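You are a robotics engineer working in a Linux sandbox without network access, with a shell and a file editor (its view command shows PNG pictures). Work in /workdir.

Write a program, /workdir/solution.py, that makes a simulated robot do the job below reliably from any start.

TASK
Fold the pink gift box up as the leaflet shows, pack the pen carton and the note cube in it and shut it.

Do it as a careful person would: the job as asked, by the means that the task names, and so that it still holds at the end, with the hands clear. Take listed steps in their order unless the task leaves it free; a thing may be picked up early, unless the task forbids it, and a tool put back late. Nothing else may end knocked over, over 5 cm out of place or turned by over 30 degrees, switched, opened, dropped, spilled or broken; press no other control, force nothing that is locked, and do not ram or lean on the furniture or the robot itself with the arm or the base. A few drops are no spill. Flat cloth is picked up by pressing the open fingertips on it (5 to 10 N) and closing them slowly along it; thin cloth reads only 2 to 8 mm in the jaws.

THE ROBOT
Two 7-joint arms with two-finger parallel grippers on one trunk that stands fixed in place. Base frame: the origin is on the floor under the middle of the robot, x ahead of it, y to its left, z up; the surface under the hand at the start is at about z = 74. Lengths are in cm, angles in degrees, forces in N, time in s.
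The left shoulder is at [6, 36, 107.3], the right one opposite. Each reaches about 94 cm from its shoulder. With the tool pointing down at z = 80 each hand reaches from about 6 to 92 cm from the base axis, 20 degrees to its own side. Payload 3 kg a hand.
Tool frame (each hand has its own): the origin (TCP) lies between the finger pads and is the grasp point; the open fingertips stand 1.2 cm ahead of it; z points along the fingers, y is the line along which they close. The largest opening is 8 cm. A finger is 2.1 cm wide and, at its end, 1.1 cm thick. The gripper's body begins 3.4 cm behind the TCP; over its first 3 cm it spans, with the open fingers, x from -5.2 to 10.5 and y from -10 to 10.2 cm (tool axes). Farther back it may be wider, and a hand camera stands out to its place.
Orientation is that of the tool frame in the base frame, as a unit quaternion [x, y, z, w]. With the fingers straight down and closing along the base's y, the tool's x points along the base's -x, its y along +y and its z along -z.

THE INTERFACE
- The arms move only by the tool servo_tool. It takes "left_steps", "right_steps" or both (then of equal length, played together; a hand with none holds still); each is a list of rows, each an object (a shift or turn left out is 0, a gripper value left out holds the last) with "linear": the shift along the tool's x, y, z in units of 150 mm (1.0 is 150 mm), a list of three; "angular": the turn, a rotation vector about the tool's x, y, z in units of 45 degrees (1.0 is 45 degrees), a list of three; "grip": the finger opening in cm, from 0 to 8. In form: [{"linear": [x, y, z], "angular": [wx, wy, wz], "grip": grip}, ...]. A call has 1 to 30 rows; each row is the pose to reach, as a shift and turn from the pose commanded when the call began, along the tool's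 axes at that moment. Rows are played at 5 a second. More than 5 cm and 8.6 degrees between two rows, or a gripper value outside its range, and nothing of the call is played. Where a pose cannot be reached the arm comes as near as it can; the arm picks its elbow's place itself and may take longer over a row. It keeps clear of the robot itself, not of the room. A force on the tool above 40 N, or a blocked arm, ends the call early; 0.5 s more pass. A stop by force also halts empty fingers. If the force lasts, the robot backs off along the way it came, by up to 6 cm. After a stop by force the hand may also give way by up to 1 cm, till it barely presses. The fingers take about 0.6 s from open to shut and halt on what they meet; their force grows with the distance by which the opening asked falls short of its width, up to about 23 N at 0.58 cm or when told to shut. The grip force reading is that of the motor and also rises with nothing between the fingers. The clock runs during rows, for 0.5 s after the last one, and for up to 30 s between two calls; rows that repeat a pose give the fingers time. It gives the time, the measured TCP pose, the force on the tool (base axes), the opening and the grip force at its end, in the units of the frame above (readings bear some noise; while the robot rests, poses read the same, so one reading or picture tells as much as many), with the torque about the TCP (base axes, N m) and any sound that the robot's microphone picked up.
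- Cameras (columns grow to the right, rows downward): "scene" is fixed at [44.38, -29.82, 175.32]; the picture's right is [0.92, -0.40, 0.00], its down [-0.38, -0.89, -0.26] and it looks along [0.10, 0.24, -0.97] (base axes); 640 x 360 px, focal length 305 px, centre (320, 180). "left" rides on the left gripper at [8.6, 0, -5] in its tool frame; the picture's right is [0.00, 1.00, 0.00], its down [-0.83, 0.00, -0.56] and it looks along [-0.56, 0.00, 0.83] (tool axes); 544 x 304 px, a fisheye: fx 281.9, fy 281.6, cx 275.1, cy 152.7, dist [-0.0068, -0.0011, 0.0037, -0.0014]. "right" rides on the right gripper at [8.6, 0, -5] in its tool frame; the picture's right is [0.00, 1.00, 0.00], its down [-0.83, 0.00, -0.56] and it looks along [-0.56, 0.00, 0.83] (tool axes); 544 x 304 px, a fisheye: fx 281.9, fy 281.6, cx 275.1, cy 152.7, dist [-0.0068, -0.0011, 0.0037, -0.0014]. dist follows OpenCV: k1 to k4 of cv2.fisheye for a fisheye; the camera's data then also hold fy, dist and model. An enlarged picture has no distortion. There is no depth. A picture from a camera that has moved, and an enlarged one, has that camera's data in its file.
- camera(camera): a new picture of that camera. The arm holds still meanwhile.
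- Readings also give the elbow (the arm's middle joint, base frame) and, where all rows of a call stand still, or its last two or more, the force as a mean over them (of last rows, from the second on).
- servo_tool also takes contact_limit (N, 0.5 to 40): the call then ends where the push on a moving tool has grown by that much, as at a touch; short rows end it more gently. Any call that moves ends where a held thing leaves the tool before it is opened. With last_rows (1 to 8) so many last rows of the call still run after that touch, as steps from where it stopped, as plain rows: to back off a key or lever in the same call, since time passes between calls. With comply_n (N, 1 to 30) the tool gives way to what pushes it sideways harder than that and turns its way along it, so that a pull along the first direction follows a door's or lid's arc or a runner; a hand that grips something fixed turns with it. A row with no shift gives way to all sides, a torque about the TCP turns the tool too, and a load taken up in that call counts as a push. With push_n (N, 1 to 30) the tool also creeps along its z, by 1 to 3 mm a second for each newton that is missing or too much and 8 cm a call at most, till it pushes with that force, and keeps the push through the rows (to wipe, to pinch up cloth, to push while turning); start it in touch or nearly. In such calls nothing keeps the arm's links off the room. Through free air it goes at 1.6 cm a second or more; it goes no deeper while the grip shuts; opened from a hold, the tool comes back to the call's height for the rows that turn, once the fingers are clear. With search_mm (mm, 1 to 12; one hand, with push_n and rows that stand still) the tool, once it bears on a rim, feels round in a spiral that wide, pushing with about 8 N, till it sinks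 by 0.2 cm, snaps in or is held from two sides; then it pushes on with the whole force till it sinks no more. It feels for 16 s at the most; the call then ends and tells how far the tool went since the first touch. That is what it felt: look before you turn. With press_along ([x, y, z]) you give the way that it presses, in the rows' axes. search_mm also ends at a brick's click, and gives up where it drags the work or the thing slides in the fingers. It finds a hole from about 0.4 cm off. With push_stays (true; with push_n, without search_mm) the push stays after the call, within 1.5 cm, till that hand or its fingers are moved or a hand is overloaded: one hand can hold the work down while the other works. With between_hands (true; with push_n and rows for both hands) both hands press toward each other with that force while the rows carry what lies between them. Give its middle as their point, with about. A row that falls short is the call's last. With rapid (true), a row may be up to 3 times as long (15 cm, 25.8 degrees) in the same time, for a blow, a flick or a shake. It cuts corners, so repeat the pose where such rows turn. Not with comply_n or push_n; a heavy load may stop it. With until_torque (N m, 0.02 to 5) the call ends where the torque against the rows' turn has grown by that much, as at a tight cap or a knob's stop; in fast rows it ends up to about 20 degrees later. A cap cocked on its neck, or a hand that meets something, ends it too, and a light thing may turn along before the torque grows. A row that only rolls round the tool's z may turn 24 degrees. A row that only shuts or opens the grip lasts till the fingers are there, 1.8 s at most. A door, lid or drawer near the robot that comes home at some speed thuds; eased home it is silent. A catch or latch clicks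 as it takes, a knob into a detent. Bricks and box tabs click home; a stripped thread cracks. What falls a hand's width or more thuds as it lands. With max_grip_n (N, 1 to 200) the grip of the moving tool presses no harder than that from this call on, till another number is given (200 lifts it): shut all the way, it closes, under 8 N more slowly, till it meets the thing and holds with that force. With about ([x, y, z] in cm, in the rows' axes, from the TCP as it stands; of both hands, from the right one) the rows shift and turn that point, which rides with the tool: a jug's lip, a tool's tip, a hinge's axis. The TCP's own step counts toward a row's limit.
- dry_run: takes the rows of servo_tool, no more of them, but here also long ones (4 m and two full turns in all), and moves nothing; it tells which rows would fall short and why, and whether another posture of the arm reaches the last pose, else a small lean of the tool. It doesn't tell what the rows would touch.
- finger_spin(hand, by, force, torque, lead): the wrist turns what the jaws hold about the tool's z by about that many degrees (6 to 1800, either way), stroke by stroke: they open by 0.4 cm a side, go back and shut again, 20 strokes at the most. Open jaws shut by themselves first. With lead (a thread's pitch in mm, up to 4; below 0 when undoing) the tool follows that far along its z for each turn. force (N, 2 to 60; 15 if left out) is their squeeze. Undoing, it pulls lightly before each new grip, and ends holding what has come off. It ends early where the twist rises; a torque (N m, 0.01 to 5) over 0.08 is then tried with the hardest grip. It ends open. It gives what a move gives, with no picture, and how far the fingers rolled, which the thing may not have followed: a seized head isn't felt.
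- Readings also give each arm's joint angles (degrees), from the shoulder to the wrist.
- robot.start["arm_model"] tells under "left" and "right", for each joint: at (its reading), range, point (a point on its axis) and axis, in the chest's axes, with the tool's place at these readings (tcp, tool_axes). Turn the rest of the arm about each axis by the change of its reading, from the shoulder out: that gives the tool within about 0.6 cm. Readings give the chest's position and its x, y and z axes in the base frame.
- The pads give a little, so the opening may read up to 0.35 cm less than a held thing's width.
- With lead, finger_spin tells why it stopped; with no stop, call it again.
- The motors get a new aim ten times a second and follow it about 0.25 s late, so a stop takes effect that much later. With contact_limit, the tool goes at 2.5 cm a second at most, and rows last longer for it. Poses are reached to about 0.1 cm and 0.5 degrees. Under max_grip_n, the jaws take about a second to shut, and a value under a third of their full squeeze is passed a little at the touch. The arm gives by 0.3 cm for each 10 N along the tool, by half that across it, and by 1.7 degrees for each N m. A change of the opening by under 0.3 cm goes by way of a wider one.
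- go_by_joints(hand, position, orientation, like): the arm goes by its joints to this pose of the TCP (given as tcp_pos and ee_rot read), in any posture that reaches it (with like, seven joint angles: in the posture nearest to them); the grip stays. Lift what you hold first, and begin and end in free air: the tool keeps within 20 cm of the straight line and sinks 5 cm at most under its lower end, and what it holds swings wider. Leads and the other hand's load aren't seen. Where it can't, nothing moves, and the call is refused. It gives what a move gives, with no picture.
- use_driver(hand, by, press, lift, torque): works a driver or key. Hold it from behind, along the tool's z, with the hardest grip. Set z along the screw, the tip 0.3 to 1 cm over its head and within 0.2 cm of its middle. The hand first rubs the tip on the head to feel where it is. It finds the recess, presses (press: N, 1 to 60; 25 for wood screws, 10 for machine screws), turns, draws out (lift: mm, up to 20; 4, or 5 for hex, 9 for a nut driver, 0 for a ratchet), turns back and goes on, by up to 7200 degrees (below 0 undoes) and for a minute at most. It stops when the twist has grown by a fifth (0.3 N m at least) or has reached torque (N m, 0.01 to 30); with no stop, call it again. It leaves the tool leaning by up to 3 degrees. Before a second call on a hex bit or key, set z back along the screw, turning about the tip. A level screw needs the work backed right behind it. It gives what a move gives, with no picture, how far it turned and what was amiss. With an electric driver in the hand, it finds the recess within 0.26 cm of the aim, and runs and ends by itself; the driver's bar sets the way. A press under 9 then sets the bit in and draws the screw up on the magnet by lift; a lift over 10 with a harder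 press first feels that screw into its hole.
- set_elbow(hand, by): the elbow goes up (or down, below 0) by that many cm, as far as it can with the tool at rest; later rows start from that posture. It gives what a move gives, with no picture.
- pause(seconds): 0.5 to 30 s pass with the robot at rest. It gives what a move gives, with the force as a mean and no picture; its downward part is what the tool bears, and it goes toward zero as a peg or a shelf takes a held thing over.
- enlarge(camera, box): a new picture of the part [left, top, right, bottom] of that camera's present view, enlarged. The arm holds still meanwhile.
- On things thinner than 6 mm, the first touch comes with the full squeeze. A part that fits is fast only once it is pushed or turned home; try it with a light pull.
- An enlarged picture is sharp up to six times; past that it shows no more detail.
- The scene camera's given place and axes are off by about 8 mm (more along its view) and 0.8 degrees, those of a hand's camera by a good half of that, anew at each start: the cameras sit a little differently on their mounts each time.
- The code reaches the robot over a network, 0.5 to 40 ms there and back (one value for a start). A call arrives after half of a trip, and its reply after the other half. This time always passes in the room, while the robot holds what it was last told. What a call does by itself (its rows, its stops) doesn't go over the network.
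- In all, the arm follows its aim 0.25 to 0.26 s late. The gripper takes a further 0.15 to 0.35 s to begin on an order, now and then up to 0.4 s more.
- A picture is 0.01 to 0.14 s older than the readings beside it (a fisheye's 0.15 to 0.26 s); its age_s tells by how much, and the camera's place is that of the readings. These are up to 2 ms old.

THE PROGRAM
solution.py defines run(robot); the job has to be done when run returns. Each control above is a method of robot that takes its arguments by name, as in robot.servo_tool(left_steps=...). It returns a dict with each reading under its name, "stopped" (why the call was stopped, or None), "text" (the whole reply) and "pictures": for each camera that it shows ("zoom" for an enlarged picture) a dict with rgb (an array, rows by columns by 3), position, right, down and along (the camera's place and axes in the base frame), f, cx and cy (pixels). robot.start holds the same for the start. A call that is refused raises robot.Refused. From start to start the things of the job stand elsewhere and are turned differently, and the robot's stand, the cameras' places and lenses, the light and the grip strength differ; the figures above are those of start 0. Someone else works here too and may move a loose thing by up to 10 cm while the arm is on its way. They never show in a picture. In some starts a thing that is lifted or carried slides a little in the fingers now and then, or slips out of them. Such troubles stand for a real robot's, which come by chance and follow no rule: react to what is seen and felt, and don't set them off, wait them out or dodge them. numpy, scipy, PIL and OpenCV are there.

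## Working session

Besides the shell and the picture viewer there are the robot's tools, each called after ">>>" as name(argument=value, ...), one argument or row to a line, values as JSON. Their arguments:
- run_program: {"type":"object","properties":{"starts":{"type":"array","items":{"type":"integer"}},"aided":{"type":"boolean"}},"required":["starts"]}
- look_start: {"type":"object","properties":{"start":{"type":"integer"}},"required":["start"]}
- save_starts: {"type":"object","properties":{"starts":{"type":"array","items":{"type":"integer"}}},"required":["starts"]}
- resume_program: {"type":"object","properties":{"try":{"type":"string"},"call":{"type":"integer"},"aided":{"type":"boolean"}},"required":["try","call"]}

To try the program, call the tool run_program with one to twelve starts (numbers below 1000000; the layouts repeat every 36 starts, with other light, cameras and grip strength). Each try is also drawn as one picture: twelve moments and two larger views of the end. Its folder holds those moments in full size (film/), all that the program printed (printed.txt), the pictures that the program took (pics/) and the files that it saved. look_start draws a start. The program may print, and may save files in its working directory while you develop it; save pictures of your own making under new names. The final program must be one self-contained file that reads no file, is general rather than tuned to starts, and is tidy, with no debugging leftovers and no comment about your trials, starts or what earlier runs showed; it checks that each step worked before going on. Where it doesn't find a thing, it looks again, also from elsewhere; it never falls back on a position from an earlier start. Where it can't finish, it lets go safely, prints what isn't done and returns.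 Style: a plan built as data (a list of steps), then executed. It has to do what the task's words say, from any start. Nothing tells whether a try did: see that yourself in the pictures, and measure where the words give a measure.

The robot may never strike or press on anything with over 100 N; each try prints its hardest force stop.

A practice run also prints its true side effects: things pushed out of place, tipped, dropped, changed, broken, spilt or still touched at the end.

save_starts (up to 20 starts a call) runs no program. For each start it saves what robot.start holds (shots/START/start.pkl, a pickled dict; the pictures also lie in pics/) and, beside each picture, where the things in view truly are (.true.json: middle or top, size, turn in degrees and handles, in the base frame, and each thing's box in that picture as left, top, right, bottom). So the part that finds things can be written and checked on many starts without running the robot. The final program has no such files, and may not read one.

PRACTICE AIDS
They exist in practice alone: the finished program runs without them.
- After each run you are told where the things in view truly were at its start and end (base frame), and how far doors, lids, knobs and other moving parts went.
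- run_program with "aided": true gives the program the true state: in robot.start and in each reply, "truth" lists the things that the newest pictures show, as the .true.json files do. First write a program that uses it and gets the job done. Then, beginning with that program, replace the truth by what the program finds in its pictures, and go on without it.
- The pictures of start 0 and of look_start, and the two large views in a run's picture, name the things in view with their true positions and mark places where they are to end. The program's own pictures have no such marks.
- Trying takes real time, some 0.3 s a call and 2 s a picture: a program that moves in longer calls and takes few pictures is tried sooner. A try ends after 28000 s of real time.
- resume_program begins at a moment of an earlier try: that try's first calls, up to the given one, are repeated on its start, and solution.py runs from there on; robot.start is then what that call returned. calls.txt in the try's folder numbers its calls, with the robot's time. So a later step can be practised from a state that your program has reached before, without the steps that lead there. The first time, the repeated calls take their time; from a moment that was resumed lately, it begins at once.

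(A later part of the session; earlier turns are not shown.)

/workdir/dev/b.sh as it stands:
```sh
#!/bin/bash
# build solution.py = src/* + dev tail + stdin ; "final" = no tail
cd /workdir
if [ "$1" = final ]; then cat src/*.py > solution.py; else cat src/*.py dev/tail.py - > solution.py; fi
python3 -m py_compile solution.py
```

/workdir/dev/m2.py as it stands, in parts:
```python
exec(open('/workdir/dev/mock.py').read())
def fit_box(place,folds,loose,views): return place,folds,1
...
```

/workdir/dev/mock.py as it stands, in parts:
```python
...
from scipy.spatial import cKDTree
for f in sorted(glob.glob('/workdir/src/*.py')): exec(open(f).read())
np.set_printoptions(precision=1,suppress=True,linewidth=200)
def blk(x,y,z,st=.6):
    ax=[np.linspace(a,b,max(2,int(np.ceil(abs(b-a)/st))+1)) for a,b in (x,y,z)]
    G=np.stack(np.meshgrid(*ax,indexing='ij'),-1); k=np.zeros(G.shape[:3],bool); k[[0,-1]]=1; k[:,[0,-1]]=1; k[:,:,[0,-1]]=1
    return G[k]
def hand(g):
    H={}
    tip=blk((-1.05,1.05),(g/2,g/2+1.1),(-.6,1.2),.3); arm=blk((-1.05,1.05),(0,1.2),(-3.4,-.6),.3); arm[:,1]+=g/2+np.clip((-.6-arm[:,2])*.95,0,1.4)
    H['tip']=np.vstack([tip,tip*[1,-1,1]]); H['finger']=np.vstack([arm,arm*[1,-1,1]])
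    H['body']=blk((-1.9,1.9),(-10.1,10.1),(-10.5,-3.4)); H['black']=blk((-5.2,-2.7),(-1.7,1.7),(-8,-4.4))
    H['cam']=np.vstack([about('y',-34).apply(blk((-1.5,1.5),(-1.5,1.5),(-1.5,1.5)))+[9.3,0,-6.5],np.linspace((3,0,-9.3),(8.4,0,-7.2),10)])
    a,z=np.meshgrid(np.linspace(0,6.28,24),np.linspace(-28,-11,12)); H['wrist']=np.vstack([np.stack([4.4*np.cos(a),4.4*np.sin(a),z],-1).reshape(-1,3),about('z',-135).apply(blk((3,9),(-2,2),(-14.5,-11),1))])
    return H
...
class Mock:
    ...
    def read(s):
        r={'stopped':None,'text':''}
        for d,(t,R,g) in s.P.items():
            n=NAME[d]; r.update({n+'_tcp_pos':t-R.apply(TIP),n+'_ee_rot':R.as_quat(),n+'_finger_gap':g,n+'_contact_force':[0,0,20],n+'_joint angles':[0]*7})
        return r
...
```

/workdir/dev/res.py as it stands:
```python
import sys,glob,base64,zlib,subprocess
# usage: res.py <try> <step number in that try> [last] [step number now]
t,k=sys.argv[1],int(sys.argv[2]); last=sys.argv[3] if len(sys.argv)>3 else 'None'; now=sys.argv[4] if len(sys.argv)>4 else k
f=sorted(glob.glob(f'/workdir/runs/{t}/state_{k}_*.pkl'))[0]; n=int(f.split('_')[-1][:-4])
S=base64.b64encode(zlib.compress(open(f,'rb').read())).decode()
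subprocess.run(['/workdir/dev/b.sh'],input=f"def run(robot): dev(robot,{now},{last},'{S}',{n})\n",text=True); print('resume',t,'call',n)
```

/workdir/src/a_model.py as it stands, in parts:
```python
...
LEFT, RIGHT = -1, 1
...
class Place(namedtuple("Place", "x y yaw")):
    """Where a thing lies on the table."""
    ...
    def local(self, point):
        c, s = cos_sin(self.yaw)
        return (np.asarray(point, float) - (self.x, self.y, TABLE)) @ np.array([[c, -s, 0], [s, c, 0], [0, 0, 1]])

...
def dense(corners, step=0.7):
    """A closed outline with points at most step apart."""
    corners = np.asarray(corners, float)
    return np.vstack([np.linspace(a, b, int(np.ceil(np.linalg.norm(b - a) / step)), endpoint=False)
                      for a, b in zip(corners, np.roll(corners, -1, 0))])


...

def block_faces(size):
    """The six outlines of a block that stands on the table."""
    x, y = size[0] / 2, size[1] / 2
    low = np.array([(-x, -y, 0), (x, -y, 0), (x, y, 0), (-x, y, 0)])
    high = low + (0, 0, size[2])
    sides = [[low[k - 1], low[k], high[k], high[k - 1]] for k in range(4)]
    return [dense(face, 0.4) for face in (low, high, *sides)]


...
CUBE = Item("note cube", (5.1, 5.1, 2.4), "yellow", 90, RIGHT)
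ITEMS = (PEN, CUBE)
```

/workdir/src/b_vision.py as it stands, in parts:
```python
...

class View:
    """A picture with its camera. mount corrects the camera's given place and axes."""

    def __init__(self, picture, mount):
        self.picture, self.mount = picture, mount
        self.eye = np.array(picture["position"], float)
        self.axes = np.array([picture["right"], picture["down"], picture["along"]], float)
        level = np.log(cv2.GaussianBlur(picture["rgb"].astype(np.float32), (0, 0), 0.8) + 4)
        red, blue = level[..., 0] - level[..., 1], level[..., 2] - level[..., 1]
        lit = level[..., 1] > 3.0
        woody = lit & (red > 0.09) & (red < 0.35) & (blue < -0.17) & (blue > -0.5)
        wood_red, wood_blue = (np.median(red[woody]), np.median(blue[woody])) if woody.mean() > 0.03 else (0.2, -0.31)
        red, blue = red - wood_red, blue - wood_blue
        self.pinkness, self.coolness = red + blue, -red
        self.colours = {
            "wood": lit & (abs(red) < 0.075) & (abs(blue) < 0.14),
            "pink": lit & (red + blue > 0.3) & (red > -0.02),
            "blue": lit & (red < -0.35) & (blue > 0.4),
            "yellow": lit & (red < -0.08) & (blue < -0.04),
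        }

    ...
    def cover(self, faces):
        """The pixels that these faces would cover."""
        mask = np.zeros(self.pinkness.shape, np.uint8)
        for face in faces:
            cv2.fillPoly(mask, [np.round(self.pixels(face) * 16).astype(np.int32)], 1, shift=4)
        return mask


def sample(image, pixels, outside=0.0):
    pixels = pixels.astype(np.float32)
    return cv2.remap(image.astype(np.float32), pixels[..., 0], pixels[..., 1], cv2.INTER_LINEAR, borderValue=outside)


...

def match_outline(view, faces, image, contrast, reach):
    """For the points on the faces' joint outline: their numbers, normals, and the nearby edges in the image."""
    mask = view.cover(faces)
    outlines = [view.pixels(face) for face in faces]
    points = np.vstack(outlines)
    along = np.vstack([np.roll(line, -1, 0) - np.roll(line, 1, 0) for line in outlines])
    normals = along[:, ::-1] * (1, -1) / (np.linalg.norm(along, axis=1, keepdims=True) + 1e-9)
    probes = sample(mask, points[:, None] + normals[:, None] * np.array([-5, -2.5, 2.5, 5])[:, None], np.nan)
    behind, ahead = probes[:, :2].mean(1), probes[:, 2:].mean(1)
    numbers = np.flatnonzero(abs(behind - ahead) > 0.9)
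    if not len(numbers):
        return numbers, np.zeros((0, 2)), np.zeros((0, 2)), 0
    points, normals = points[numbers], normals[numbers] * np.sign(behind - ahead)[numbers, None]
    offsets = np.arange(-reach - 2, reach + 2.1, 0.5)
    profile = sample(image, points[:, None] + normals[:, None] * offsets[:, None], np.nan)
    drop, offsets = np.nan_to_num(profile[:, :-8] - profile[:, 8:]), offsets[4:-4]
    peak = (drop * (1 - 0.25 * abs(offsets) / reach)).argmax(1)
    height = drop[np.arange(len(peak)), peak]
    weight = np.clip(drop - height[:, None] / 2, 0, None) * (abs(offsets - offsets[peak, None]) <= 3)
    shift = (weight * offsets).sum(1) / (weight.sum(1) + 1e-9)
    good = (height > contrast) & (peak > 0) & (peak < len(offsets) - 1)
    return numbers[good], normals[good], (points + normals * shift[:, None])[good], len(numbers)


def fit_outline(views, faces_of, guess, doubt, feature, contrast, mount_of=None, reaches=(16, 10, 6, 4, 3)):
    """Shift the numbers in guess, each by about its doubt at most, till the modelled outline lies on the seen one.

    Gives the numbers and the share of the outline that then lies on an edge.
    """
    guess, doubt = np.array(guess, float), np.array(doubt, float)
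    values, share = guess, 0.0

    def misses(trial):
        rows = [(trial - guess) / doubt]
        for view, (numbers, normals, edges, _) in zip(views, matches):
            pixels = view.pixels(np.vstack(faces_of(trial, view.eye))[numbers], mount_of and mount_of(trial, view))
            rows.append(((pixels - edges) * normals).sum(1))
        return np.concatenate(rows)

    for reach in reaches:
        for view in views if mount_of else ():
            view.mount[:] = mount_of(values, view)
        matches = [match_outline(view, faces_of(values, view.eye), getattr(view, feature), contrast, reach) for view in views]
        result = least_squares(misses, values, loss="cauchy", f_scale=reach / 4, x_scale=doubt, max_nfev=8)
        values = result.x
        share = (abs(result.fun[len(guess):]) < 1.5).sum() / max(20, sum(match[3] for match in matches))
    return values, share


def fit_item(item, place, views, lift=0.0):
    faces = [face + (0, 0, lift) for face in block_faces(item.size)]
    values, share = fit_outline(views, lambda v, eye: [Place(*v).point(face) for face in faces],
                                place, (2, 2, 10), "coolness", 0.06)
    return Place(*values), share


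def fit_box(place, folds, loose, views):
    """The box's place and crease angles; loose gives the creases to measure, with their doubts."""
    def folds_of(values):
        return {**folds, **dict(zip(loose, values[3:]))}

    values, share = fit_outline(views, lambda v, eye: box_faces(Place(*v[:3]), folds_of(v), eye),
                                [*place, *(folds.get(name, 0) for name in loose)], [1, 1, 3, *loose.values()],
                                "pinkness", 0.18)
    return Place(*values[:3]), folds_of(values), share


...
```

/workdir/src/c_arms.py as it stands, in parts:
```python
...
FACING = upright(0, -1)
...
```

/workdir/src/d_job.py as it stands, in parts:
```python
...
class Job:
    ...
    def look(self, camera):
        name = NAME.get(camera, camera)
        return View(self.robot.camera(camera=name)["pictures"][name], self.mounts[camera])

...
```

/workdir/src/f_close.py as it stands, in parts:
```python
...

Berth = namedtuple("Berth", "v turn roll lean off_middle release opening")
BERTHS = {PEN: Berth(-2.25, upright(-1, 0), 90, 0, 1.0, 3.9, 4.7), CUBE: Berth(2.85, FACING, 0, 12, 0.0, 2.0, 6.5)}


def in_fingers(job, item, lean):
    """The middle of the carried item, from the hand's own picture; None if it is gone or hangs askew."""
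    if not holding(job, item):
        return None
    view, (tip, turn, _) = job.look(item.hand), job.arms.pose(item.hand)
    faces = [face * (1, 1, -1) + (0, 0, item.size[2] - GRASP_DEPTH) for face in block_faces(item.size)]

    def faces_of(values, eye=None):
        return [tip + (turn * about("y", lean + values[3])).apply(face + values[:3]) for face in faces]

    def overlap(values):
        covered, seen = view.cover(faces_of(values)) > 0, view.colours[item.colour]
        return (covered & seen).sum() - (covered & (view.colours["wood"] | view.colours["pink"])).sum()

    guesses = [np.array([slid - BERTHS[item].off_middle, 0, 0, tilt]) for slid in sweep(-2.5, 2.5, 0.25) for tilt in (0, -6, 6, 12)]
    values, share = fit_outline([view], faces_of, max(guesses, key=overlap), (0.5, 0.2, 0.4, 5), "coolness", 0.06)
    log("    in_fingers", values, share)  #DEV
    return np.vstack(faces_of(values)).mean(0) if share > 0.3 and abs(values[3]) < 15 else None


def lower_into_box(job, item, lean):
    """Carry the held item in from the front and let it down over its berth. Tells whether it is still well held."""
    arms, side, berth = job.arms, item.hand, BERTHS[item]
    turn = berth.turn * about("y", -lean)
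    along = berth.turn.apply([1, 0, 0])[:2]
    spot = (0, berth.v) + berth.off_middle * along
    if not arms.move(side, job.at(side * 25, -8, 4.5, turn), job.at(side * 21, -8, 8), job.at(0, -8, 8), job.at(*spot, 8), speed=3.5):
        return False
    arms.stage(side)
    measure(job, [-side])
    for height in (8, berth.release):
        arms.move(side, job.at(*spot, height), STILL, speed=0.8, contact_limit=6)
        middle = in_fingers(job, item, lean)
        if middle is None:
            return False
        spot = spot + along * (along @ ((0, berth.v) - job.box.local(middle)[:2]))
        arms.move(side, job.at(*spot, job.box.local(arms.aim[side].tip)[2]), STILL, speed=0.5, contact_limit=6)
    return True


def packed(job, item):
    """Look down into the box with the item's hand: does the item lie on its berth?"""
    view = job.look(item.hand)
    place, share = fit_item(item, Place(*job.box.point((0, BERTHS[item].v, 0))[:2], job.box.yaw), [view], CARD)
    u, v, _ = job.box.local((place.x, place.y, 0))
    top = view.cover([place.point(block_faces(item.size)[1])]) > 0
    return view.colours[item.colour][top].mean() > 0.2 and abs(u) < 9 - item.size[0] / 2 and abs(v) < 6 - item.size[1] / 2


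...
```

View /tmp/m.png

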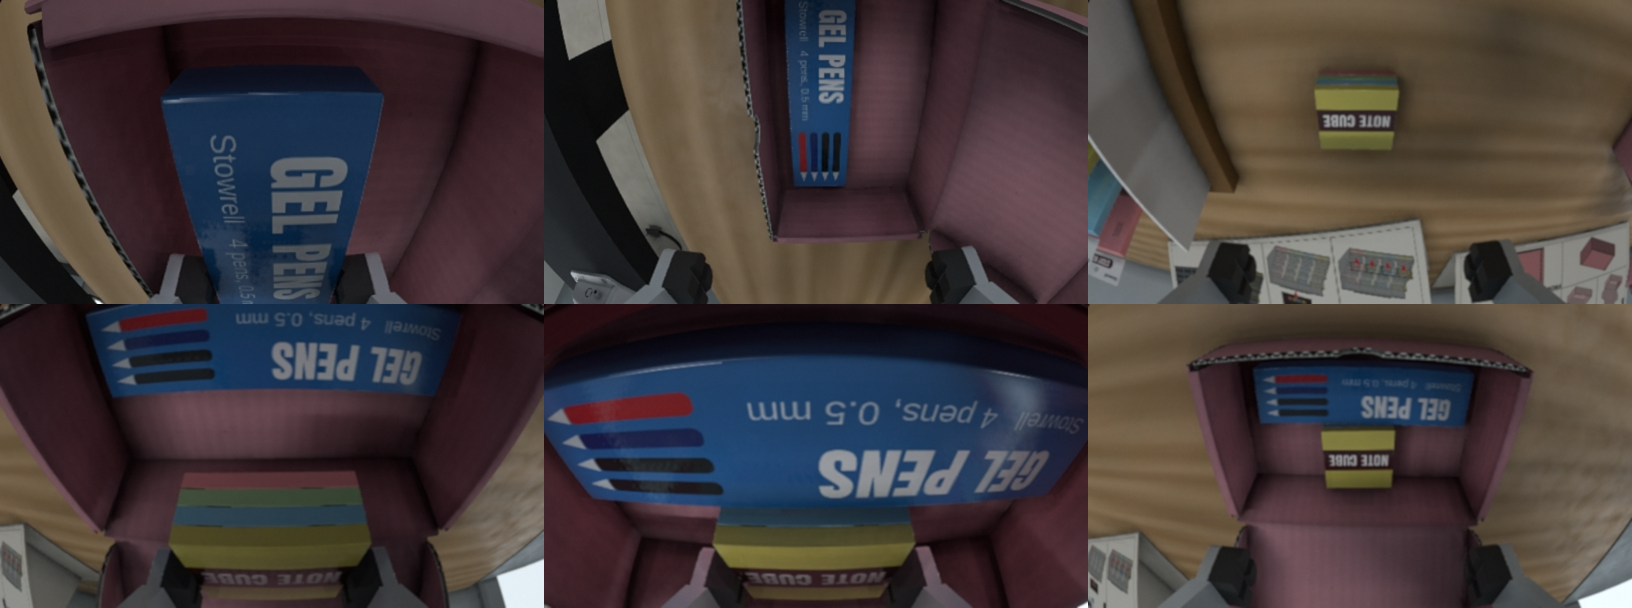

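```bash
cd /workdir; python3 - <<'E'
p='src/a_model.py'; s=open(p).read()
old=s[s.index("def block_faces(size):"):s.index("ITEMS = (PEN, CUBE)")]
new='''def block_faces(size, foot=0.0):
    """The six outlines of a block that stands on the table, from this height up."""
    x, y = size[0] / 2, size[1] / 2
    low, high = (np.array([(-x, -y, z), (x, -y, z), (x, y, z), (-x, y, z)]) for z in (foot, size[2]))
    sides = [[low[k - 1], low[k], high[k], high[k - 1]] for k in range(4)]
    return [dense(face, 0.4) for face in (low, high, *sides)]


Item = namedtuple("Item", "name size colour colour_from period hand")
PEN = Item("pen carton", (15.0, 4.2, 1.7), "blue", 0.0, 180, LEFT)
CUBE = Item("note cube", (5.1, 5.1, 2.4), "yellow", 1.8, 90, RIGHT)
'''
s=s.replace(old,new); open(p,'w').write(s)
p='src/b_vision.py'; s=open(p).read()
s=s.replace("        self.pinkness, self.coolness = red + blue, -red\n",'        self.tints = {"pink": red + blue, "blue": -red, "yellow": -red - blue}\n')
s=s.replace("np.zeros(self.pinkness.shape, np.uint8)",'np.zeros(self.picture["rgb"].shape[:2], np.uint8)')
s=s.replace("def fit_outline(views, faces_of, guess, doubt, feature, contrast, mount_of=None, reaches=(16, 10, 6, 4, 3)):","def fit_outline(views, faces_of, guess, doubt, colour, mount_of=None):")
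s=s.replace("    for reach in reaches:","    for reach in (16, 10, 6, 4, 3):").replace("getattr(view, feature), contrast, reach)","colour, reach)")
s=s.replace("def match_outline(view, faces, image, contrast, reach):","def match_outline(view, faces, colour, reach):").replace("and the nearby edges in the image.","and the colour's nearby edges.")
s=s.replace("profile = sample(image,","profile = sample(view.tints[colour],").replace("(height > contrast)","(height > CONTRAST[colour])")
s=s.replace("class View:",'CONTRAST = {"pink": 0.18, "blue": 0.06, "yellow": 0.08}\n\n\nclass View:')
s=s.replace('"pinkness", 0.18','"pink"').replace('"coolness", 0.06','item.colour').replace("for face in block_faces(item.size)]","for face in block_faces(item.size, item.colour_from)]")
open(p,'w').write(s)
p='src/f_close.py'; s=open(p).read()
s=s.replace('"coolness", 0.06','item.colour').replace("for face in block_faces(item.size)]","for face in block_faces(item.size, item.colour_from)]")
s=s.replace("Berth(2.85, FACING, 0, 12, 0.0, 2.0, 6.5)","Berth(2.85, FACING, 0, 12, 2.0, 6.5)").replace("90, 0, 1.0, 3.9, 4.7)","90, 0, 3.9, 4.7)").replace("lean off_middle release","lean release")
s=s.replace("BERTHS[item].off_middle","OFF_MIDDLE").replace("berth.off_middle","OFF_MIDDLE").replace("\n\n\ndef in_fingers","\nOFF_MIDDLE = 1.0\n\n\ndef in_fingers")
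s=s.replace("for tilt in (0, -6, 6, 12)]","\n               for tilt in ((0, -6, 6, 12) if item is PEN else (0,))]")
s=s.replace("(0.5, 0.2, 0.4, 5)","(0.5, 0.2, 0.3, 5 if item is PEN else 1)")
s=s.replace("""        spot = spot + along * (along @ ((0, berth.v) - job.box.local(middle)[:2]))
""","""        spot = spot + along * (along @ ((0, berth.v) - job.box.local(middle)[:2]))
        spot[1] = min(spot[1], 2.5)
""")
s=s.replace("""    view = job.look(item.hand)
    place, share = fit_item(item, Place(*job.box""","""    view = job.look(item.hand)
    job.box = fit_box(job.box, job.folds, {"lid": 3}, [view])[0]
    place, share = fit_item(item, Place(*job.box""")
open(p,'w').write(s)
p='dev/mock.py'; s=open(p).read()
s=s.replace("H['body']=blk((-1.9,1.9),(-10.1,10.1),(-10.5,-3.4));","Q=blk((-4,4),(-10,10),(-4,4)); C=Q*[0,1,0]; C[:,1]=np.clip(C[:,1],-6,6); Q=C+4*(Q-C)/np.linalg.norm(Q-C,axis=1,keepdims=True)+[0,0,-7.35]\n    H['body']=np.vstack([Q,blk((-1.9,1.9),(-10.1,10.1),(-10.5,-3.9))]);")
open(p,'w').write(s)
E
cat > /tmp/t2.py <<'E'
import glob,pickle,json
for f in sorted(glob.glob('/workdir/src/*.py')): exec(open(f).read())
np.set_printoptions(precision=2,suppress=True)
def load(p,m):
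    d=json.load(open(p+'.json')); d['rgb']=cv2.imread(p+'.png')[...,::-1].copy(); return View(d,m)
M=pickle.load(open(glob.glob('runs/069*/state_29*')[0],'rb'))['mounts']
for n,t,l in (('069_start30/pics/361_right',(50.3,-33.1,0),0),('069_start30/pics/378_right',(52.1,6.2,0),.3)):
    v=load('runs/'+n,M[1])
    for d in ((.5,.5,5),(-.5,.3,-4),(0,0,0)):
        p,s=fit_item(CUBE,Place(*np.add(t,d)),[v],l); print(np.subtract(p,t),round(s,2))
E
python3 /tmp/t2.py; python3 dev/res.py 069_start30 30
```

```text
[0.22 0.08 0.21] 0.65
[-0.54  0.11 -0.36] 0.41
[-0.54  0.11 -0.22] 0.41
[0.11 0.14 0.55] 0.68
[0.11 0.13 0.54] 0.68
[0.11 0.13 0.54] 0.68
resume 069_start30 call 308
```

```bash
cd /workdir; ls; wc -l src/*.py; tail -5 solution.py; cat dev/b.sh; cat dev/l.sh; cat dev/res.py
```

```text
__pycache__
dev
pics
runs
shots
solution.py
src
start0
  144 src/a_model.py
  187 src/b_vision.py
  158 src/c_arms.py
  365 src/d_job.py
  324 src/e_fold.py
  199 src/f_close.py
   50 src/z_plan.py
 1427 total
    else:
        if peek: SPY.camera(camera='scene')
        log('== END',SPY.n,SPY.t,SPY.angles(True))
    return job
def run(robot): dev(robot,30,None,'eJztnF9sW2cZxuMmTpMMqVorjSJuKgElBdqtoxcVG7LVdEs7KwFVWwUdqHIcpydqYkeO3VGxStlFkmY7Aol9nVRWGFpBTGIa7AJNIK3J0CaBWHvT/RGa2BB/h6AaGhcT0qAc2yeJkxw7Pud93+87Pn5+F1F8fM77vM/v2FHbqJ7punD/O7GOMudUv909mS/litPK+f6+mw72bbnS5NTZfScz+UJ232RpojieLhTSZ5X9kZOFbCafmy4WSpmielzZ8cqZyt6aG62e8rhKdcyqgdiImlfHVH8qluqeVVa3HR8tnp3Kli/ZMnZQLZyvPttpx+5Ww8PDldjKl1RHUY0sDNzxrQ/fHbzl7I8Wt/7zln8/PH5t8cIPH5m+NPteIr905Td9564tvpW647OXPngjsXd/fO/1F95OKOeyVMyKWz3lfKuvNn27M+9/b79y/Bc/vpZQ158//UL/4cVbd3z7wXe/+efE6/mhmZfPPJrYf+Ly9neGX0ps+VXfI89dfrMyz45PZ7K5rKo/tcMn5aklu3Mk/w1lddrd05n0RLrgSLG2rdVi7dgoZaBncOELWz524khSzTlnWbutPQM92y7uffLoqZ21h3JHzt/6s8LxpcqheecWjeUnRis31/m2kM8V3fPufuLF79329APVS+2ukXTmtPvM3mTH9z/zyeVnOifGR90n7n3/0U9cvZ6sjrZ7K9N2ZZ0GlS3nVOqrdk95zrpj8XypmF09cMLuLIxPrjz8sh0fz+Vqnh+tnZyKrRvrHnBnVh65Ayvfr0yrPBq1ux4az52qPki7D5ZznMdjE+kpt9udZ7627fZnXLkluzudy1j5QvluDyb+c7HMd1NbB5O91W+LjtfxYnay6rVvKpvblUkXivmcO+39B/6Y+8vho7X35acv3xi+69P31h6avnj09NBHX1tcvlW9uXwxuytTGsm6J1x/4/Jz3/nimjGfuv/A3393xr0H1UMHf/3s9p/s/lfCHVOy48X0yITX6/bKUNIxUX61jeyvfRM+7PUmPDRzw+/rGwAAAAAAAAAAAAAAAAAAANCIOThfTa/RosTWYXqflmK9PGj0RX19UNgEjfU5AmGyEZvpwwuyIb71weEagvmDw2WC+wuLQOF1Ggsg6POYJyuVbU3PybwqJDHtb8MWvIPFCYe/1gX+aMAfDfijAX804I8G/NGAPxrwRwP+aMAfDfijIe4v4rJF/K2cUnNyRCUK+lt79mbXt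CgS/gI5b1H4/fm5pvWV8vrzew38+ZnmcbpwO3kY/TV7zer38Bd4knuJ5rb88PnzN9U9TUNDWeCPhll/GgpKI+Gv2evhL/DAWFT+Rsfrj2lMC8Hqj2lMKxHQn1d98oBWhOSvRgHp4haG7I+E6fZ04I8E9NGAPxrwRwP+aMAfDfgjAn9EIJAG/NEwpg3+yP4MV2cB/mgYsgd/RH3wR/QXjd+/GfUXBYHwRwP+aMAfDZP+zLXmA/5omPMXibcvXn9ETPqLgkD4o2FOH96/NH3RAPZI6PMWQXkxQX9rhptuKYeYu5rhJvtJI2iv5j+iRxdpf+aa6UFSXzsAfTSgjwb00YA/ItBHA/poQB8N6CPBp0/IX8hvTLj1Sd4YJkKrT/jWcBFKfeI3h4/w6RO/O6yETJ/87WEmTPo03B9uOPSx1NNzh9gJhz4td0gE8/p0ZMhhWp+eFDmM6tMUI0lwa8RO/gNDSXB/mlNZ2vKjzd/KRdoStaCnTcAU+CNEwF87/G5KsgyrPtF/YAw+XKYMgy6/kbR95CYHyQs4lJRJCw6Rv8AdfGVKzjbqj7WWd6bkbPijzTbtj7VVnUzJ2RH2R/uo36ZGG/fHWqpOqOBo+KON1ibQhD5JgfDHM9qsP95KdWPlJsMfbbJZf7yN6sfKTYY/2mSj/ngLNYiVmxxtf5JB5v3x9mkUKD3fiD/eOg3DdGRExh/byr5jIuCPc+UgSfr88bbxjIiyP94yHgHwx1eGN6ypSGF/equwpjUb2ir+xFYmx8r501yDL85ncNj9ia7MEi3iT3cFprxg4WH1J74yWzzHNtx15DfmXCBs/nRszLsCoz/9u9MT6TsQl2Fso2tl7i2Y/BnYmxjJtod5fzpXltiE7s/E0qRM3lVM+tO8slc+ZQvSNvQq2ldm3YC6DLmI/pVZN6AuQy6if2XWDai7kHuUr65MaGN/LDVWVLoDVx9F2Z8sWtZdnudOjbg/Y8EtqE/Lr5ejzaoz+AMAAAAAAAAAAAAAAAAAmkUV1YjdO1Yq5MaLpUJWWXGrJ9Uxq6y+eXVM9adiqStDydicsmYWDs3cML0tAAAAAAAAAAAAAAAAAAAAAAAAAAAAAAAAAAAAAAAAAAAAALSz8hF/+LDEQODTJkm01keLho1W+2jWsAF/NOCPxqb+4LIh9f3htdgs8EcD/mjAH4nN9cFfXZqQB3/1aE4eNNbBr7729edV37e9tvdXoyCAPPgjY7qGMeCPBvTRgD8a8EcD/mjAHw34owF/NOCPBvzRgDca8EcD/mjAHg3oowF/NOCPBvzRgD8a8EcD/mjAHw34owF/NOCPBvzRgD4a0EcD9mjAG43mlMFfPZp7ucFePZp7s0JfPfDDjgb00YA+GtBHA/powB8N6KMBfTSgjwb00YA/Gpr0RfbGaNAX6Ve2sL7I/2iQLNgOP1rF+nnIi74/manwF3xi1AUyl2ssL+L+GEe1oz+2Qe0kkKdYs/Ki54+OD3fwtx6f8iCwhgDu2t5fQGfwV4ZBXpv64zHXtgJZ9Yn+A2PYbg6vOXpF/TeHhIS+pjpKztYFo7EGHSVnG4W5mFdHydnGESi3vqPkbNMIdNvQUXK2aQS6bSgpONo0AtU2lhQcbRqBahtLCo42jEAzj5Zyk00j0MyjpeBos0gU82gpN9kwEsU8WspNNotEL6+WcpPNItHLq6XcZKNI1PJsKTfZKBK1PDtKzjaHRCvvftLzjSBRqk43HRnakShVp5imGL1IlKrTSl+SPnQ24s8y7k9rH/awTfI0oLUMb1hTkcLorcKa1myoKHqLMKb5iZVDcw2+OJ/BUmguwRUXIFoE3RWY8oKFC6C7AEte8HhutK/PEUhagBfty9MDySswon93eiJ9Bz70b87hi74FEwb2ZhHGsAcLBrZmUsawCR0TSzMp41iFjImVW1xZLWa2j4w/Q8tHRR/80TC1fUT8sdQw9gdofh+6GwSppiVEHr4aTVaTDWwQ3Ir+NvYQzvNPuP3FVjPgL5LAHw34owF/NOCPBvzRgD8a8EcD/mjAHw34owF/NOCPBvzRgD8a8EcD/mjAHw2iP1VUIxdec6fY8bFCPldU1m5rz0BP5dDSXUk1p44puy87eip7cmoincm6z1991eHZQ9Xnay7p2Fk9NLh0fKbyeN65emwiXVxzdXX6YffqJ9ac/FC+cHrjyckjXid3pscn1TnVf99NBytu9aQ6ZpXVN++c2J+KpTqdB3sWBnb+tff87Mev3pN85tLzv00+nUzmb//cPy7PfCVZ7r/xqq7qVbsyvZ8fyrz49cX/HnjssQ9vvpfwsjenUjHv3G32lrGDauF89VintWN4eLiyZuVLqsO52NnsT2O7P/jDL+9JXvhbLPfKlQNL2anfv3RxYbPNYm89+NRTP/9S4uCTP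+i6WXezUmnf/wFM7xcE',308)
#!/bin/bash
# build solution.py = src/* + dev tail + stdin ; "final" = no tail
cd /workdir
if [ "$1" = final ]; then cat src/*.py > solution.py; else cat src/*.py dev/tail.py - > solution.py; fi
python3 -m py_compile solution.py
#!/bin/bash
# l.sh N [v]: logs of the last N tries (v = every call)
cd /workdir; for d in $(ls -d runs/* | tail -${1:-1}); do echo $d; if [ "$2" = v ]; then cut -c1-${3:-170} $d/log.txt; else grep -v -E '^  #|search_item' $d/log.txt | cut -c1-${3:-190}; fi; done
import sys,glob,base64,zlib,subprocess
# usage: res.py <try> <step number in that try> [last] [step number now]
t,k=sys.argv[1],int(sys.argv[2]); last=sys.argv[3] if len(sys.argv)>3 else 'None'; now=sys.argv[4] if len(sys.argv)>4 else k
f=sorted(glob.glob(f'/workdir/runs/{t}/state_{k}_*.pkl'))[0]; n=int(f.split('_')[-1][:-4])
S=base64.b64encode(zlib.compress(open(f,'rb').read())).decode()
subprocess.run(['/workdir/dev/b.sh'],input=f"def run(robot): dev(robot,{now},{last},'{S}',{n})\n",text=True); print('resume',t,'call',n)
```

```bash
cd /workdir; cat src/a_model.py src/b_vision.py
```

```text
"""Fold the flat gift box, pack the pen carton and the note cube, and shut the lid.

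Lengths are in cm and angles in degrees. The box frame has its origin on the table under the
middle of the box floor, u toward the right side wall, v toward the lid and z up. A hand and
the side of the box that it works on share a sign: LEFT is -1 and RIGHT is +1.
"""
from collections import namedtuple
from contextlib import suppress
from itertools import product

import cv2
import numpy as np
from scipy import ndimage
from scipy.optimize import least_squares
from scipy.spatial.transform import Rotation

LEFT, RIGHT = -1, 1
SIDES = (LEFT, RIGHT)
NAME = {LEFT: "left", RIGHT: "right"}
TABLE = 74.0
SQUARE = -90.0


class Failed(Exception):
    """A step did not have the result that the next one needs."""


class Blocked(Failed):
    """A hand ran into something."""


class OutOfReach(Failed):
    """An arm could not follow its path to the end."""


def require(condition, complaint):
    if not condition:
        raise Failed(complaint)


def cos_sin(angle):
    return np.cos(np.radians(angle)), np.sin(np.radians(angle))


def about(axis, angle):
    return Rotation.from_euler(axis, angle, degrees=True)


def wrapped(angle, period=360.0):
    return (angle + period / 2) % period - period / 2


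def sweep(start, end, step):
    """Values from start to end, both included, at most step apart."""
    return np.linspace(start, end, int(np.ceil(abs(end - start) / step)) + 1)


class Place(namedtuple("Place", "x y yaw")):
    """Where a thing lies on the table."""

    def point(self, local):
        """Base coordinates of points given in the thing's own frame."""
        c, s = cos_sin(self.yaw)
        return np.asarray(local, float) @ np.array([[c, s, 0], [-s, c, 0], [0, 0, 1]]) + (self.x, self.y, TABLE)

    def local(self, point):
        c, s = cos_sin(self.yaw)
        return (np.asarray(point, float) - (self.x, self.y, TABLE)) @ np.array([[c, -s, 0], [s, c, 0], [0, 0, 1]])

    def distance(self, other):
        return np.hypot(self.x - other.x, self.y - other.y)


# ---------------------------------------------------------------- the shapes of the things

CARD = 0.3
HALF_DEPTH, HALF_WIDTH, WALL, LID = 5.9, 9.83, 5.5, 11.45


def dense(corners, step=0.7):
    """A closed outline with points at most step apart."""
    corners = np.asarray(corners, float)
    return np.vstack([np.linspace(a, b, int(np.ceil(np.linalg.norm(b - a) / step)), endpoint=False)
                      for a, b in zip(corners, np.roll(corners, -1, 0))])


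def mirrored(half):
    return half + [(-u, v) for u, v in reversed(half)]


def blank_panels():
    """Each panel's parent, a point on its crease, the crease's axis and its outline when flat."""
    panels = {
        "floor": (None, (0, 0), (1, 0), mirrored([(9.83, -5.9), (9.83, 5.9)])),
        "front": ("floor", (0, -5.9), (-1, 0), mirrored([(9.49, -5.9), (9.49, -11.4), (1.1, -11.4), (0.6, -10.5)])),
        "back": ("floor", (0, 5.9), (1, 0), mirrored([(9.49, 5.9), (9.49, 11.4)])),
        "lid": ("back", (0, 11.4), (1, 0), mirrored([(8.7, 11.4), (8.7, 22.85)])),
        "flap": ("lid", (0, 22.85), (1, 0), mirrored([(8.2, 22.85), (8.2, 26.0), (7.7, 27.2), (6.5, 27.72)])),
    }
    ear = [(9.49, 6.15), (14.9, 6.15), (14.85, 9.7), (12.4, 11.05), (9.49, 11.2)]
    sided = {
        "front ear": ("front", 9.49, [(u, -v) for u, v in ear]),
        "back ear": ("back", 9.49, ear),
        "wing": ("lid", 8.7, [(8.7, 11.6), (10.2, 12.3), (11.8, 13.9), (13.25, 16.5), (13.25, 20.6), (8.7, 22.35)]),
        "outer": ("floor", 9.83, [(9.83, -5.9), (15.33, -5.9), (15.33, 5.9), (9.83, 5.9)]),
        "rim": ("outer", 15.33, [(15.33, -5.9), (16.0, -5.6), (16.0, 5.6), (15.33, 5.9)]),
        "inner": ("rim", 16.0, [(16.0, -5.6), (21.45, -5.3), (21.45, 5.3), (16.0, 5.6)]),
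    }
    for side in SIDES:
        for name, (parent, crease, outline) in sided.items():
            parent = (parent, side) if parent in sided else parent
            panels[name, side] = (parent, (side * crease, 0), (0, -side), [(side * u, v) for u, v in outline])
    return {name: (parent, np.array([*point, 0.0]), np.array([*axis, 0.0]), np.pad(dense(outline), ((0, 0), (0, 1))))
            for name, (parent, point, axis, outline) in panels.items()}


PANELS = blank_panels()


def box_faces(place, folds, eye):
    """The outline of each panel's face that is turned to the eye, for these crease angles."""
    frames, faces = {None: (np.eye(3), np.array([0, 0, CARD / 2]))}, []
    eye = place.local(eye)
    for name, (parent, point, axis, outline) in PANELS.items():
        turn, shift = frames[parent]
        fold = cv2.Rodrigues(axis * np.radians(folds.get(name, 0.0)))[0]
        turn, shift = frames[name] = turn @ fold, shift + turn @ (point - fold @ point)
        facing = np.clip((eye - shift) @ turn[:, 2], -1, 1) * CARD / 2
        faces.append(place.point(outline @ turn.T + shift + facing * turn[:, 2]))
    return faces


def block_faces(size, foot=0.0):
    """The six outlines of a block that stands on the table, from this height up."""
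    x, y = size[0] / 2, size[1] / 2
    low, high = (np.array([(-x, -y, z), (x, -y, z), (x, y, z), (-x, y, z)]) for z in (foot, size[2]))
    sides = [[low[k - 1], low[k], high[k], high[k - 1]] for k in range(4)]
    return [dense(face, 0.4) for face in (low, high, *sides)]


Item = namedtuple("Item", "name size colour colour_from period hand")
PEN = Item("pen carton", (15.0, 4.2, 1.7), "blue", 0.0, 180, LEFT)
CUBE = Item("note cube", (5.1, 5.1, 2.4), "yellow", 1.8, 90, RIGHT)
ITEMS = (PEN, CUBE)


# ---------------------------------------------------------------- seeing

CONTRAST = {"pink": 0.18, "blue": 0.06, "yellow": 0.08}


class View:
    """A picture with its camera. mount corrects the camera's given place and axes."""

    def __init__(self, picture, mount):
        self.picture, self.mount = picture, mount
        self.eye = np.array(picture["position"], float)
        self.axes = np.array([picture["right"], picture["down"], picture["along"]], float)
        level = np.log(cv2.GaussianBlur(picture["rgb"].astype(np.float32), (0, 0), 0.8) + 4)
        red, blue = level[..., 0] - level[..., 1], level[..., 2] - level[..., 1]
        lit = level[..., 1] > 3.0
        woody = lit & (red > 0.09) & (red < 0.35) & (blue < -0.17) & (blue > -0.5)
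        wood_red, wood_blue = (np.median(red[woody]), np.median(blue[woody])) if woody.mean() > 0.03 else (0.2, -0.31)
        red, blue = red - wood_red, blue - wood_blue
        self.tints = {"pink": red + blue, "blue": -red, "yellow": -red - blue}
        self.colours = {
            "wood": lit & (abs(red) < 0.075) & (abs(blue) < 0.14),
            "pink": lit & (red + blue > 0.3) & (red > -0.02),
            "blue": lit & (red < -0.35) & (blue > 0.4),
            "yellow": lit & (red < -0.08) & (blue < -0.04),
        }

    def pixels(self, points, mount=None):
        mount = self.mount if mount is None else mount
        x, y, z = np.moveaxis(((points - self.eye) @ self.axes.T - mount[:3]) @ cv2.Rodrigues(np.radians(mount[3:]))[0], -1, 0)
        lens, radius = self.picture, np.hypot(x, y) + 1e-9
        angle = np.minimum(np.arctan2(radius, z), 1.45)
        if lens.get("model") == "fisheye":
            spread = angle * (1 + sum(k * angle ** (2 * n + 2) for n, k in enumerate(lens["dist"])))
        else:
            spread = np.tan(angle)
        return np.stack([lens["cx"] + lens["f"] * spread * x / radius,
                         lens["cy"] + lens.get("fy", lens["f"]) * spread * y / radius], -1) - 0.5

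    def cover(self, faces):
        """The pixels that these faces would cover."""
        mask = np.zeros(self.picture["rgb"].shape[:2], np.uint8)
        for face in faces:
            cv2.fillPoly(mask, [np.round(self.pixels(face) * 16).astype(np.int32)], 1, shift=4)
        return mask


def sample(image, pixels, outside=0.0):
    pixels = pixels.astype(np.float32)
    return cv2.remap(image.astype(np.float32), pixels[..., 0], pixels[..., 1], cv2.INTER_LINEAR, borderValue=outside)


CELL = 0.5
MAP_X, MAP_Y = np.arange(15, 110, CELL), np.arange(-80, 80, CELL)
MAP = np.stack(np.meshgrid(MAP_X, MAP_Y, indexing="ij"), -1)


def from_above(view, colour, height):
    """How much of each map cell shows this colour, were it all at that height over the table."""
    points = np.concatenate([MAP, np.full((*MAP.shape[:2], 1), TABLE + height)], -1)
    return sample(view.colours[colour], view.pixels(points))


def footprint(faces, corner=(MAP_X[0], MAP_Y[0]), shape=MAP.shape[:2]):
    """The map cells under these faces."""
    mask = np.zeros(shape, np.uint8)
    for face in faces:
        cv2.fillPoly(mask, [np.round((face[:, 1::-1] - corner[::-1]) / CELL * 16).astype(np.int32)], 1, shift=4)
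    return mask


def search(evidence, faces_at, yaws, radius):
    """The place where a shape best fits a map of +1 (its colour) and -1 (bare table), and a score up to 1."""
    cells = 2 * int(radius / CELL) + 1
    best = (-np.inf, None)
    for yaw in yaws:
        inside = footprint(faces_at(Place(0, 0, yaw)), (-radius, -radius), (cells, cells)).astype(np.float32)
        around = cv2.dilate(inside, np.ones((7, 7))) - inside
        score = cv2.filter2D(evidence, -1, 0.65 * inside / inside.sum() - 0.35 * around / around.sum(),
                             borderType=cv2.BORDER_CONSTANT)
        cell = np.unravel_index(score.argmax(), score.shape)
        if score[cell] > best[0]:
            best = (score[cell], Place(*MAP[cell], wrapped(yaw)))
    return best


def search_blank(views):
    votes = sum(from_above(view, "pink", CARD) - from_above(view, "wood", CARD) for view in views)
    return search(np.clip(votes, -1, 1), lambda place: box_faces(place, {}, (0, 0, 200)), range(0, 360, 4), 32)


def search_item(item, views, table):
    top = block_faces(item.size)[1]
    near = ndimage.binary_dilation(table, iterations=12)
    found = []
    for view in views:
        evidence = from_above(view, item.colour, item.size[2])
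        evidence = cv2.morphologyEx(evidence, cv2.MORPH_CLOSE, np.ones((6, 6))) - from_above(view, "wood", item.size[2])
        found.append(search(evidence * near, lambda place: [place.point(top)], range(0, item.period, 6), 10))
    return max(found, key=lambda hit: hit[0])


def match_outline(view, faces, colour, reach):
    """For the points on the faces' joint outline: their numbers, normals, and the colour's nearby edges."""
    mask = view.cover(faces)
    outlines = [view.pixels(face) for face in faces]
    points = np.vstack(outlines)
    along = np.vstack([np.roll(line, -1, 0) - np.roll(line, 1, 0) for line in outlines])
    normals = along[:, ::-1] * (1, -1) / (np.linalg.norm(along, axis=1, keepdims=True) + 1e-9)
    probes = sample(mask, points[:, None] + normals[:, None] * np.array([-5, -2.5, 2.5, 5])[:, None], np.nan)
    behind, ahead = probes[:, :2].mean(1), probes[:, 2:].mean(1)
    numbers = np.flatnonzero(abs(behind - ahead) > 0.9)
    if not len(numbers):
        return numbers, np.zeros((0, 2)), np.zeros((0, 2)), 0
    points, normals = points[numbers], normals[numbers] * np.sign(behind - ahead)[numbers, None]
    offsets = np.arange(-reach - 2, reach + 2.1, 0.5)
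    profile = sample(view.tints[colour], points[:, None] + normals[:, None] * offsets[:, None], np.nan)
    drop, offsets = np.nan_to_num(profile[:, :-8] - profile[:, 8:]), offsets[4:-4]
    peak = (drop * (1 - 0.25 * abs(offsets) / reach)).argmax(1)
    height = drop[np.arange(len(peak)), peak]
    weight = np.clip(drop - height[:, None] / 2, 0, None) * (abs(offsets - offsets[peak, None]) <= 3)
    shift = (weight * offsets).sum(1) / (weight.sum(1) + 1e-9)
    good = (height > CONTRAST[colour]) & (peak > 0) & (peak < len(offsets) - 1)
    return numbers[good], normals[good], (points + normals * shift[:, None])[good], len(numbers)


def fit_outline(views, faces_of, guess, doubt, colour, mount_of=None):
    """Shift the numbers in guess, each by about its doubt at most, till the modelled outline lies on the seen one.

    Gives the numbers and the share of the outline that then lies on an edge.
    """
    guess, doubt = np.array(guess, float), np.array(doubt, float)
    values, share = guess, 0.0

    def misses(trial):
        rows = [(trial - guess) / doubt]
        for view, (numbers, normals, edges, _) in zip(views, matches):
            pixels = view.pixels(np.vstack(faces_of(trial, view.eye))[numbers], mount_of and mount_of(trial, view))
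            rows.append(((pixels - edges) * normals).sum(1))
        return np.concatenate(rows)

    for reach in (16, 10, 6, 4, 3):
        for view in views if mount_of else ():
            view.mount[:] = mount_of(values, view)
        matches = [match_outline(view, faces_of(values, view.eye), colour, reach) for view in views]
        result = least_squares(misses, values, loss="cauchy", f_scale=reach / 4, x_scale=doubt, max_nfev=8)
        values = result.x
        share = (abs(result.fun[len(guess):]) < 1.5).sum() / max(20, sum(match[3] for match in matches))
    return values, share


def fit_item(item, place, views, lift=0.0):
    faces = [face + (0, 0, lift) for face in block_faces(item.size, item.colour_from)]
    values, share = fit_outline(views, lambda v, eye: [Place(*v).point(face) for face in faces],
                                place, (2, 2, 10), item.colour)
    return Place(*values), share


def fit_box(place, folds, loose, views):
    """The box's place and crease angles; loose gives the creases to measure, with their doubts."""
    def folds_of(values):
        return {**folds, **dict(zip(loose, values[3:]))}

    values, share = fit_outline(views, lambda v, eye: box_faces(Place(*v[:3]), folds_of(v), eye),
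                                [*place, *(folds.get(name, 0) for name in loose)], [1, 1, 3, *loose.values()],
                                "pink")
    return Place(*values[:3]), folds_of(values), share


def calibrate(place, views, mounts):
    """Find the flat blank's place together with the two hand cameras' mounts."""
    def mount_of(values, view):
        return values[3:9] if view.mount is mounts[LEFT] else values[9:]

    values, share = fit_outline(views, lambda v, eye: box_faces(Place(*v[:3]), {}, eye),
                                [*place, *np.zeros(12)], [2, 2, 5] + [0.5, 0.5, 0.9, 0.5, 0.5, 0.5] * 2, "pink", mount_of)
    mounts[LEFT][:], mounts[RIGHT][:] = values[3:9], values[9:]
    return Place(*values[:3]), share


def table_top(views, things):
    """The map cells of bare table, counting those under the given footprints, in one piece."""
    wood = np.max([from_above(view, "wood", 0) for view in views], 0) > 0.5
    wood = ndimage.binary_opening(wood, np.ones((3, 3)))
    pieces, _ = ndimage.label(wood | ndimage.binary_dilation(things, iterations=4))
    return ndimage.binary_fill_holes(pieces == np.bincount(pieces[things]).argmax())
```

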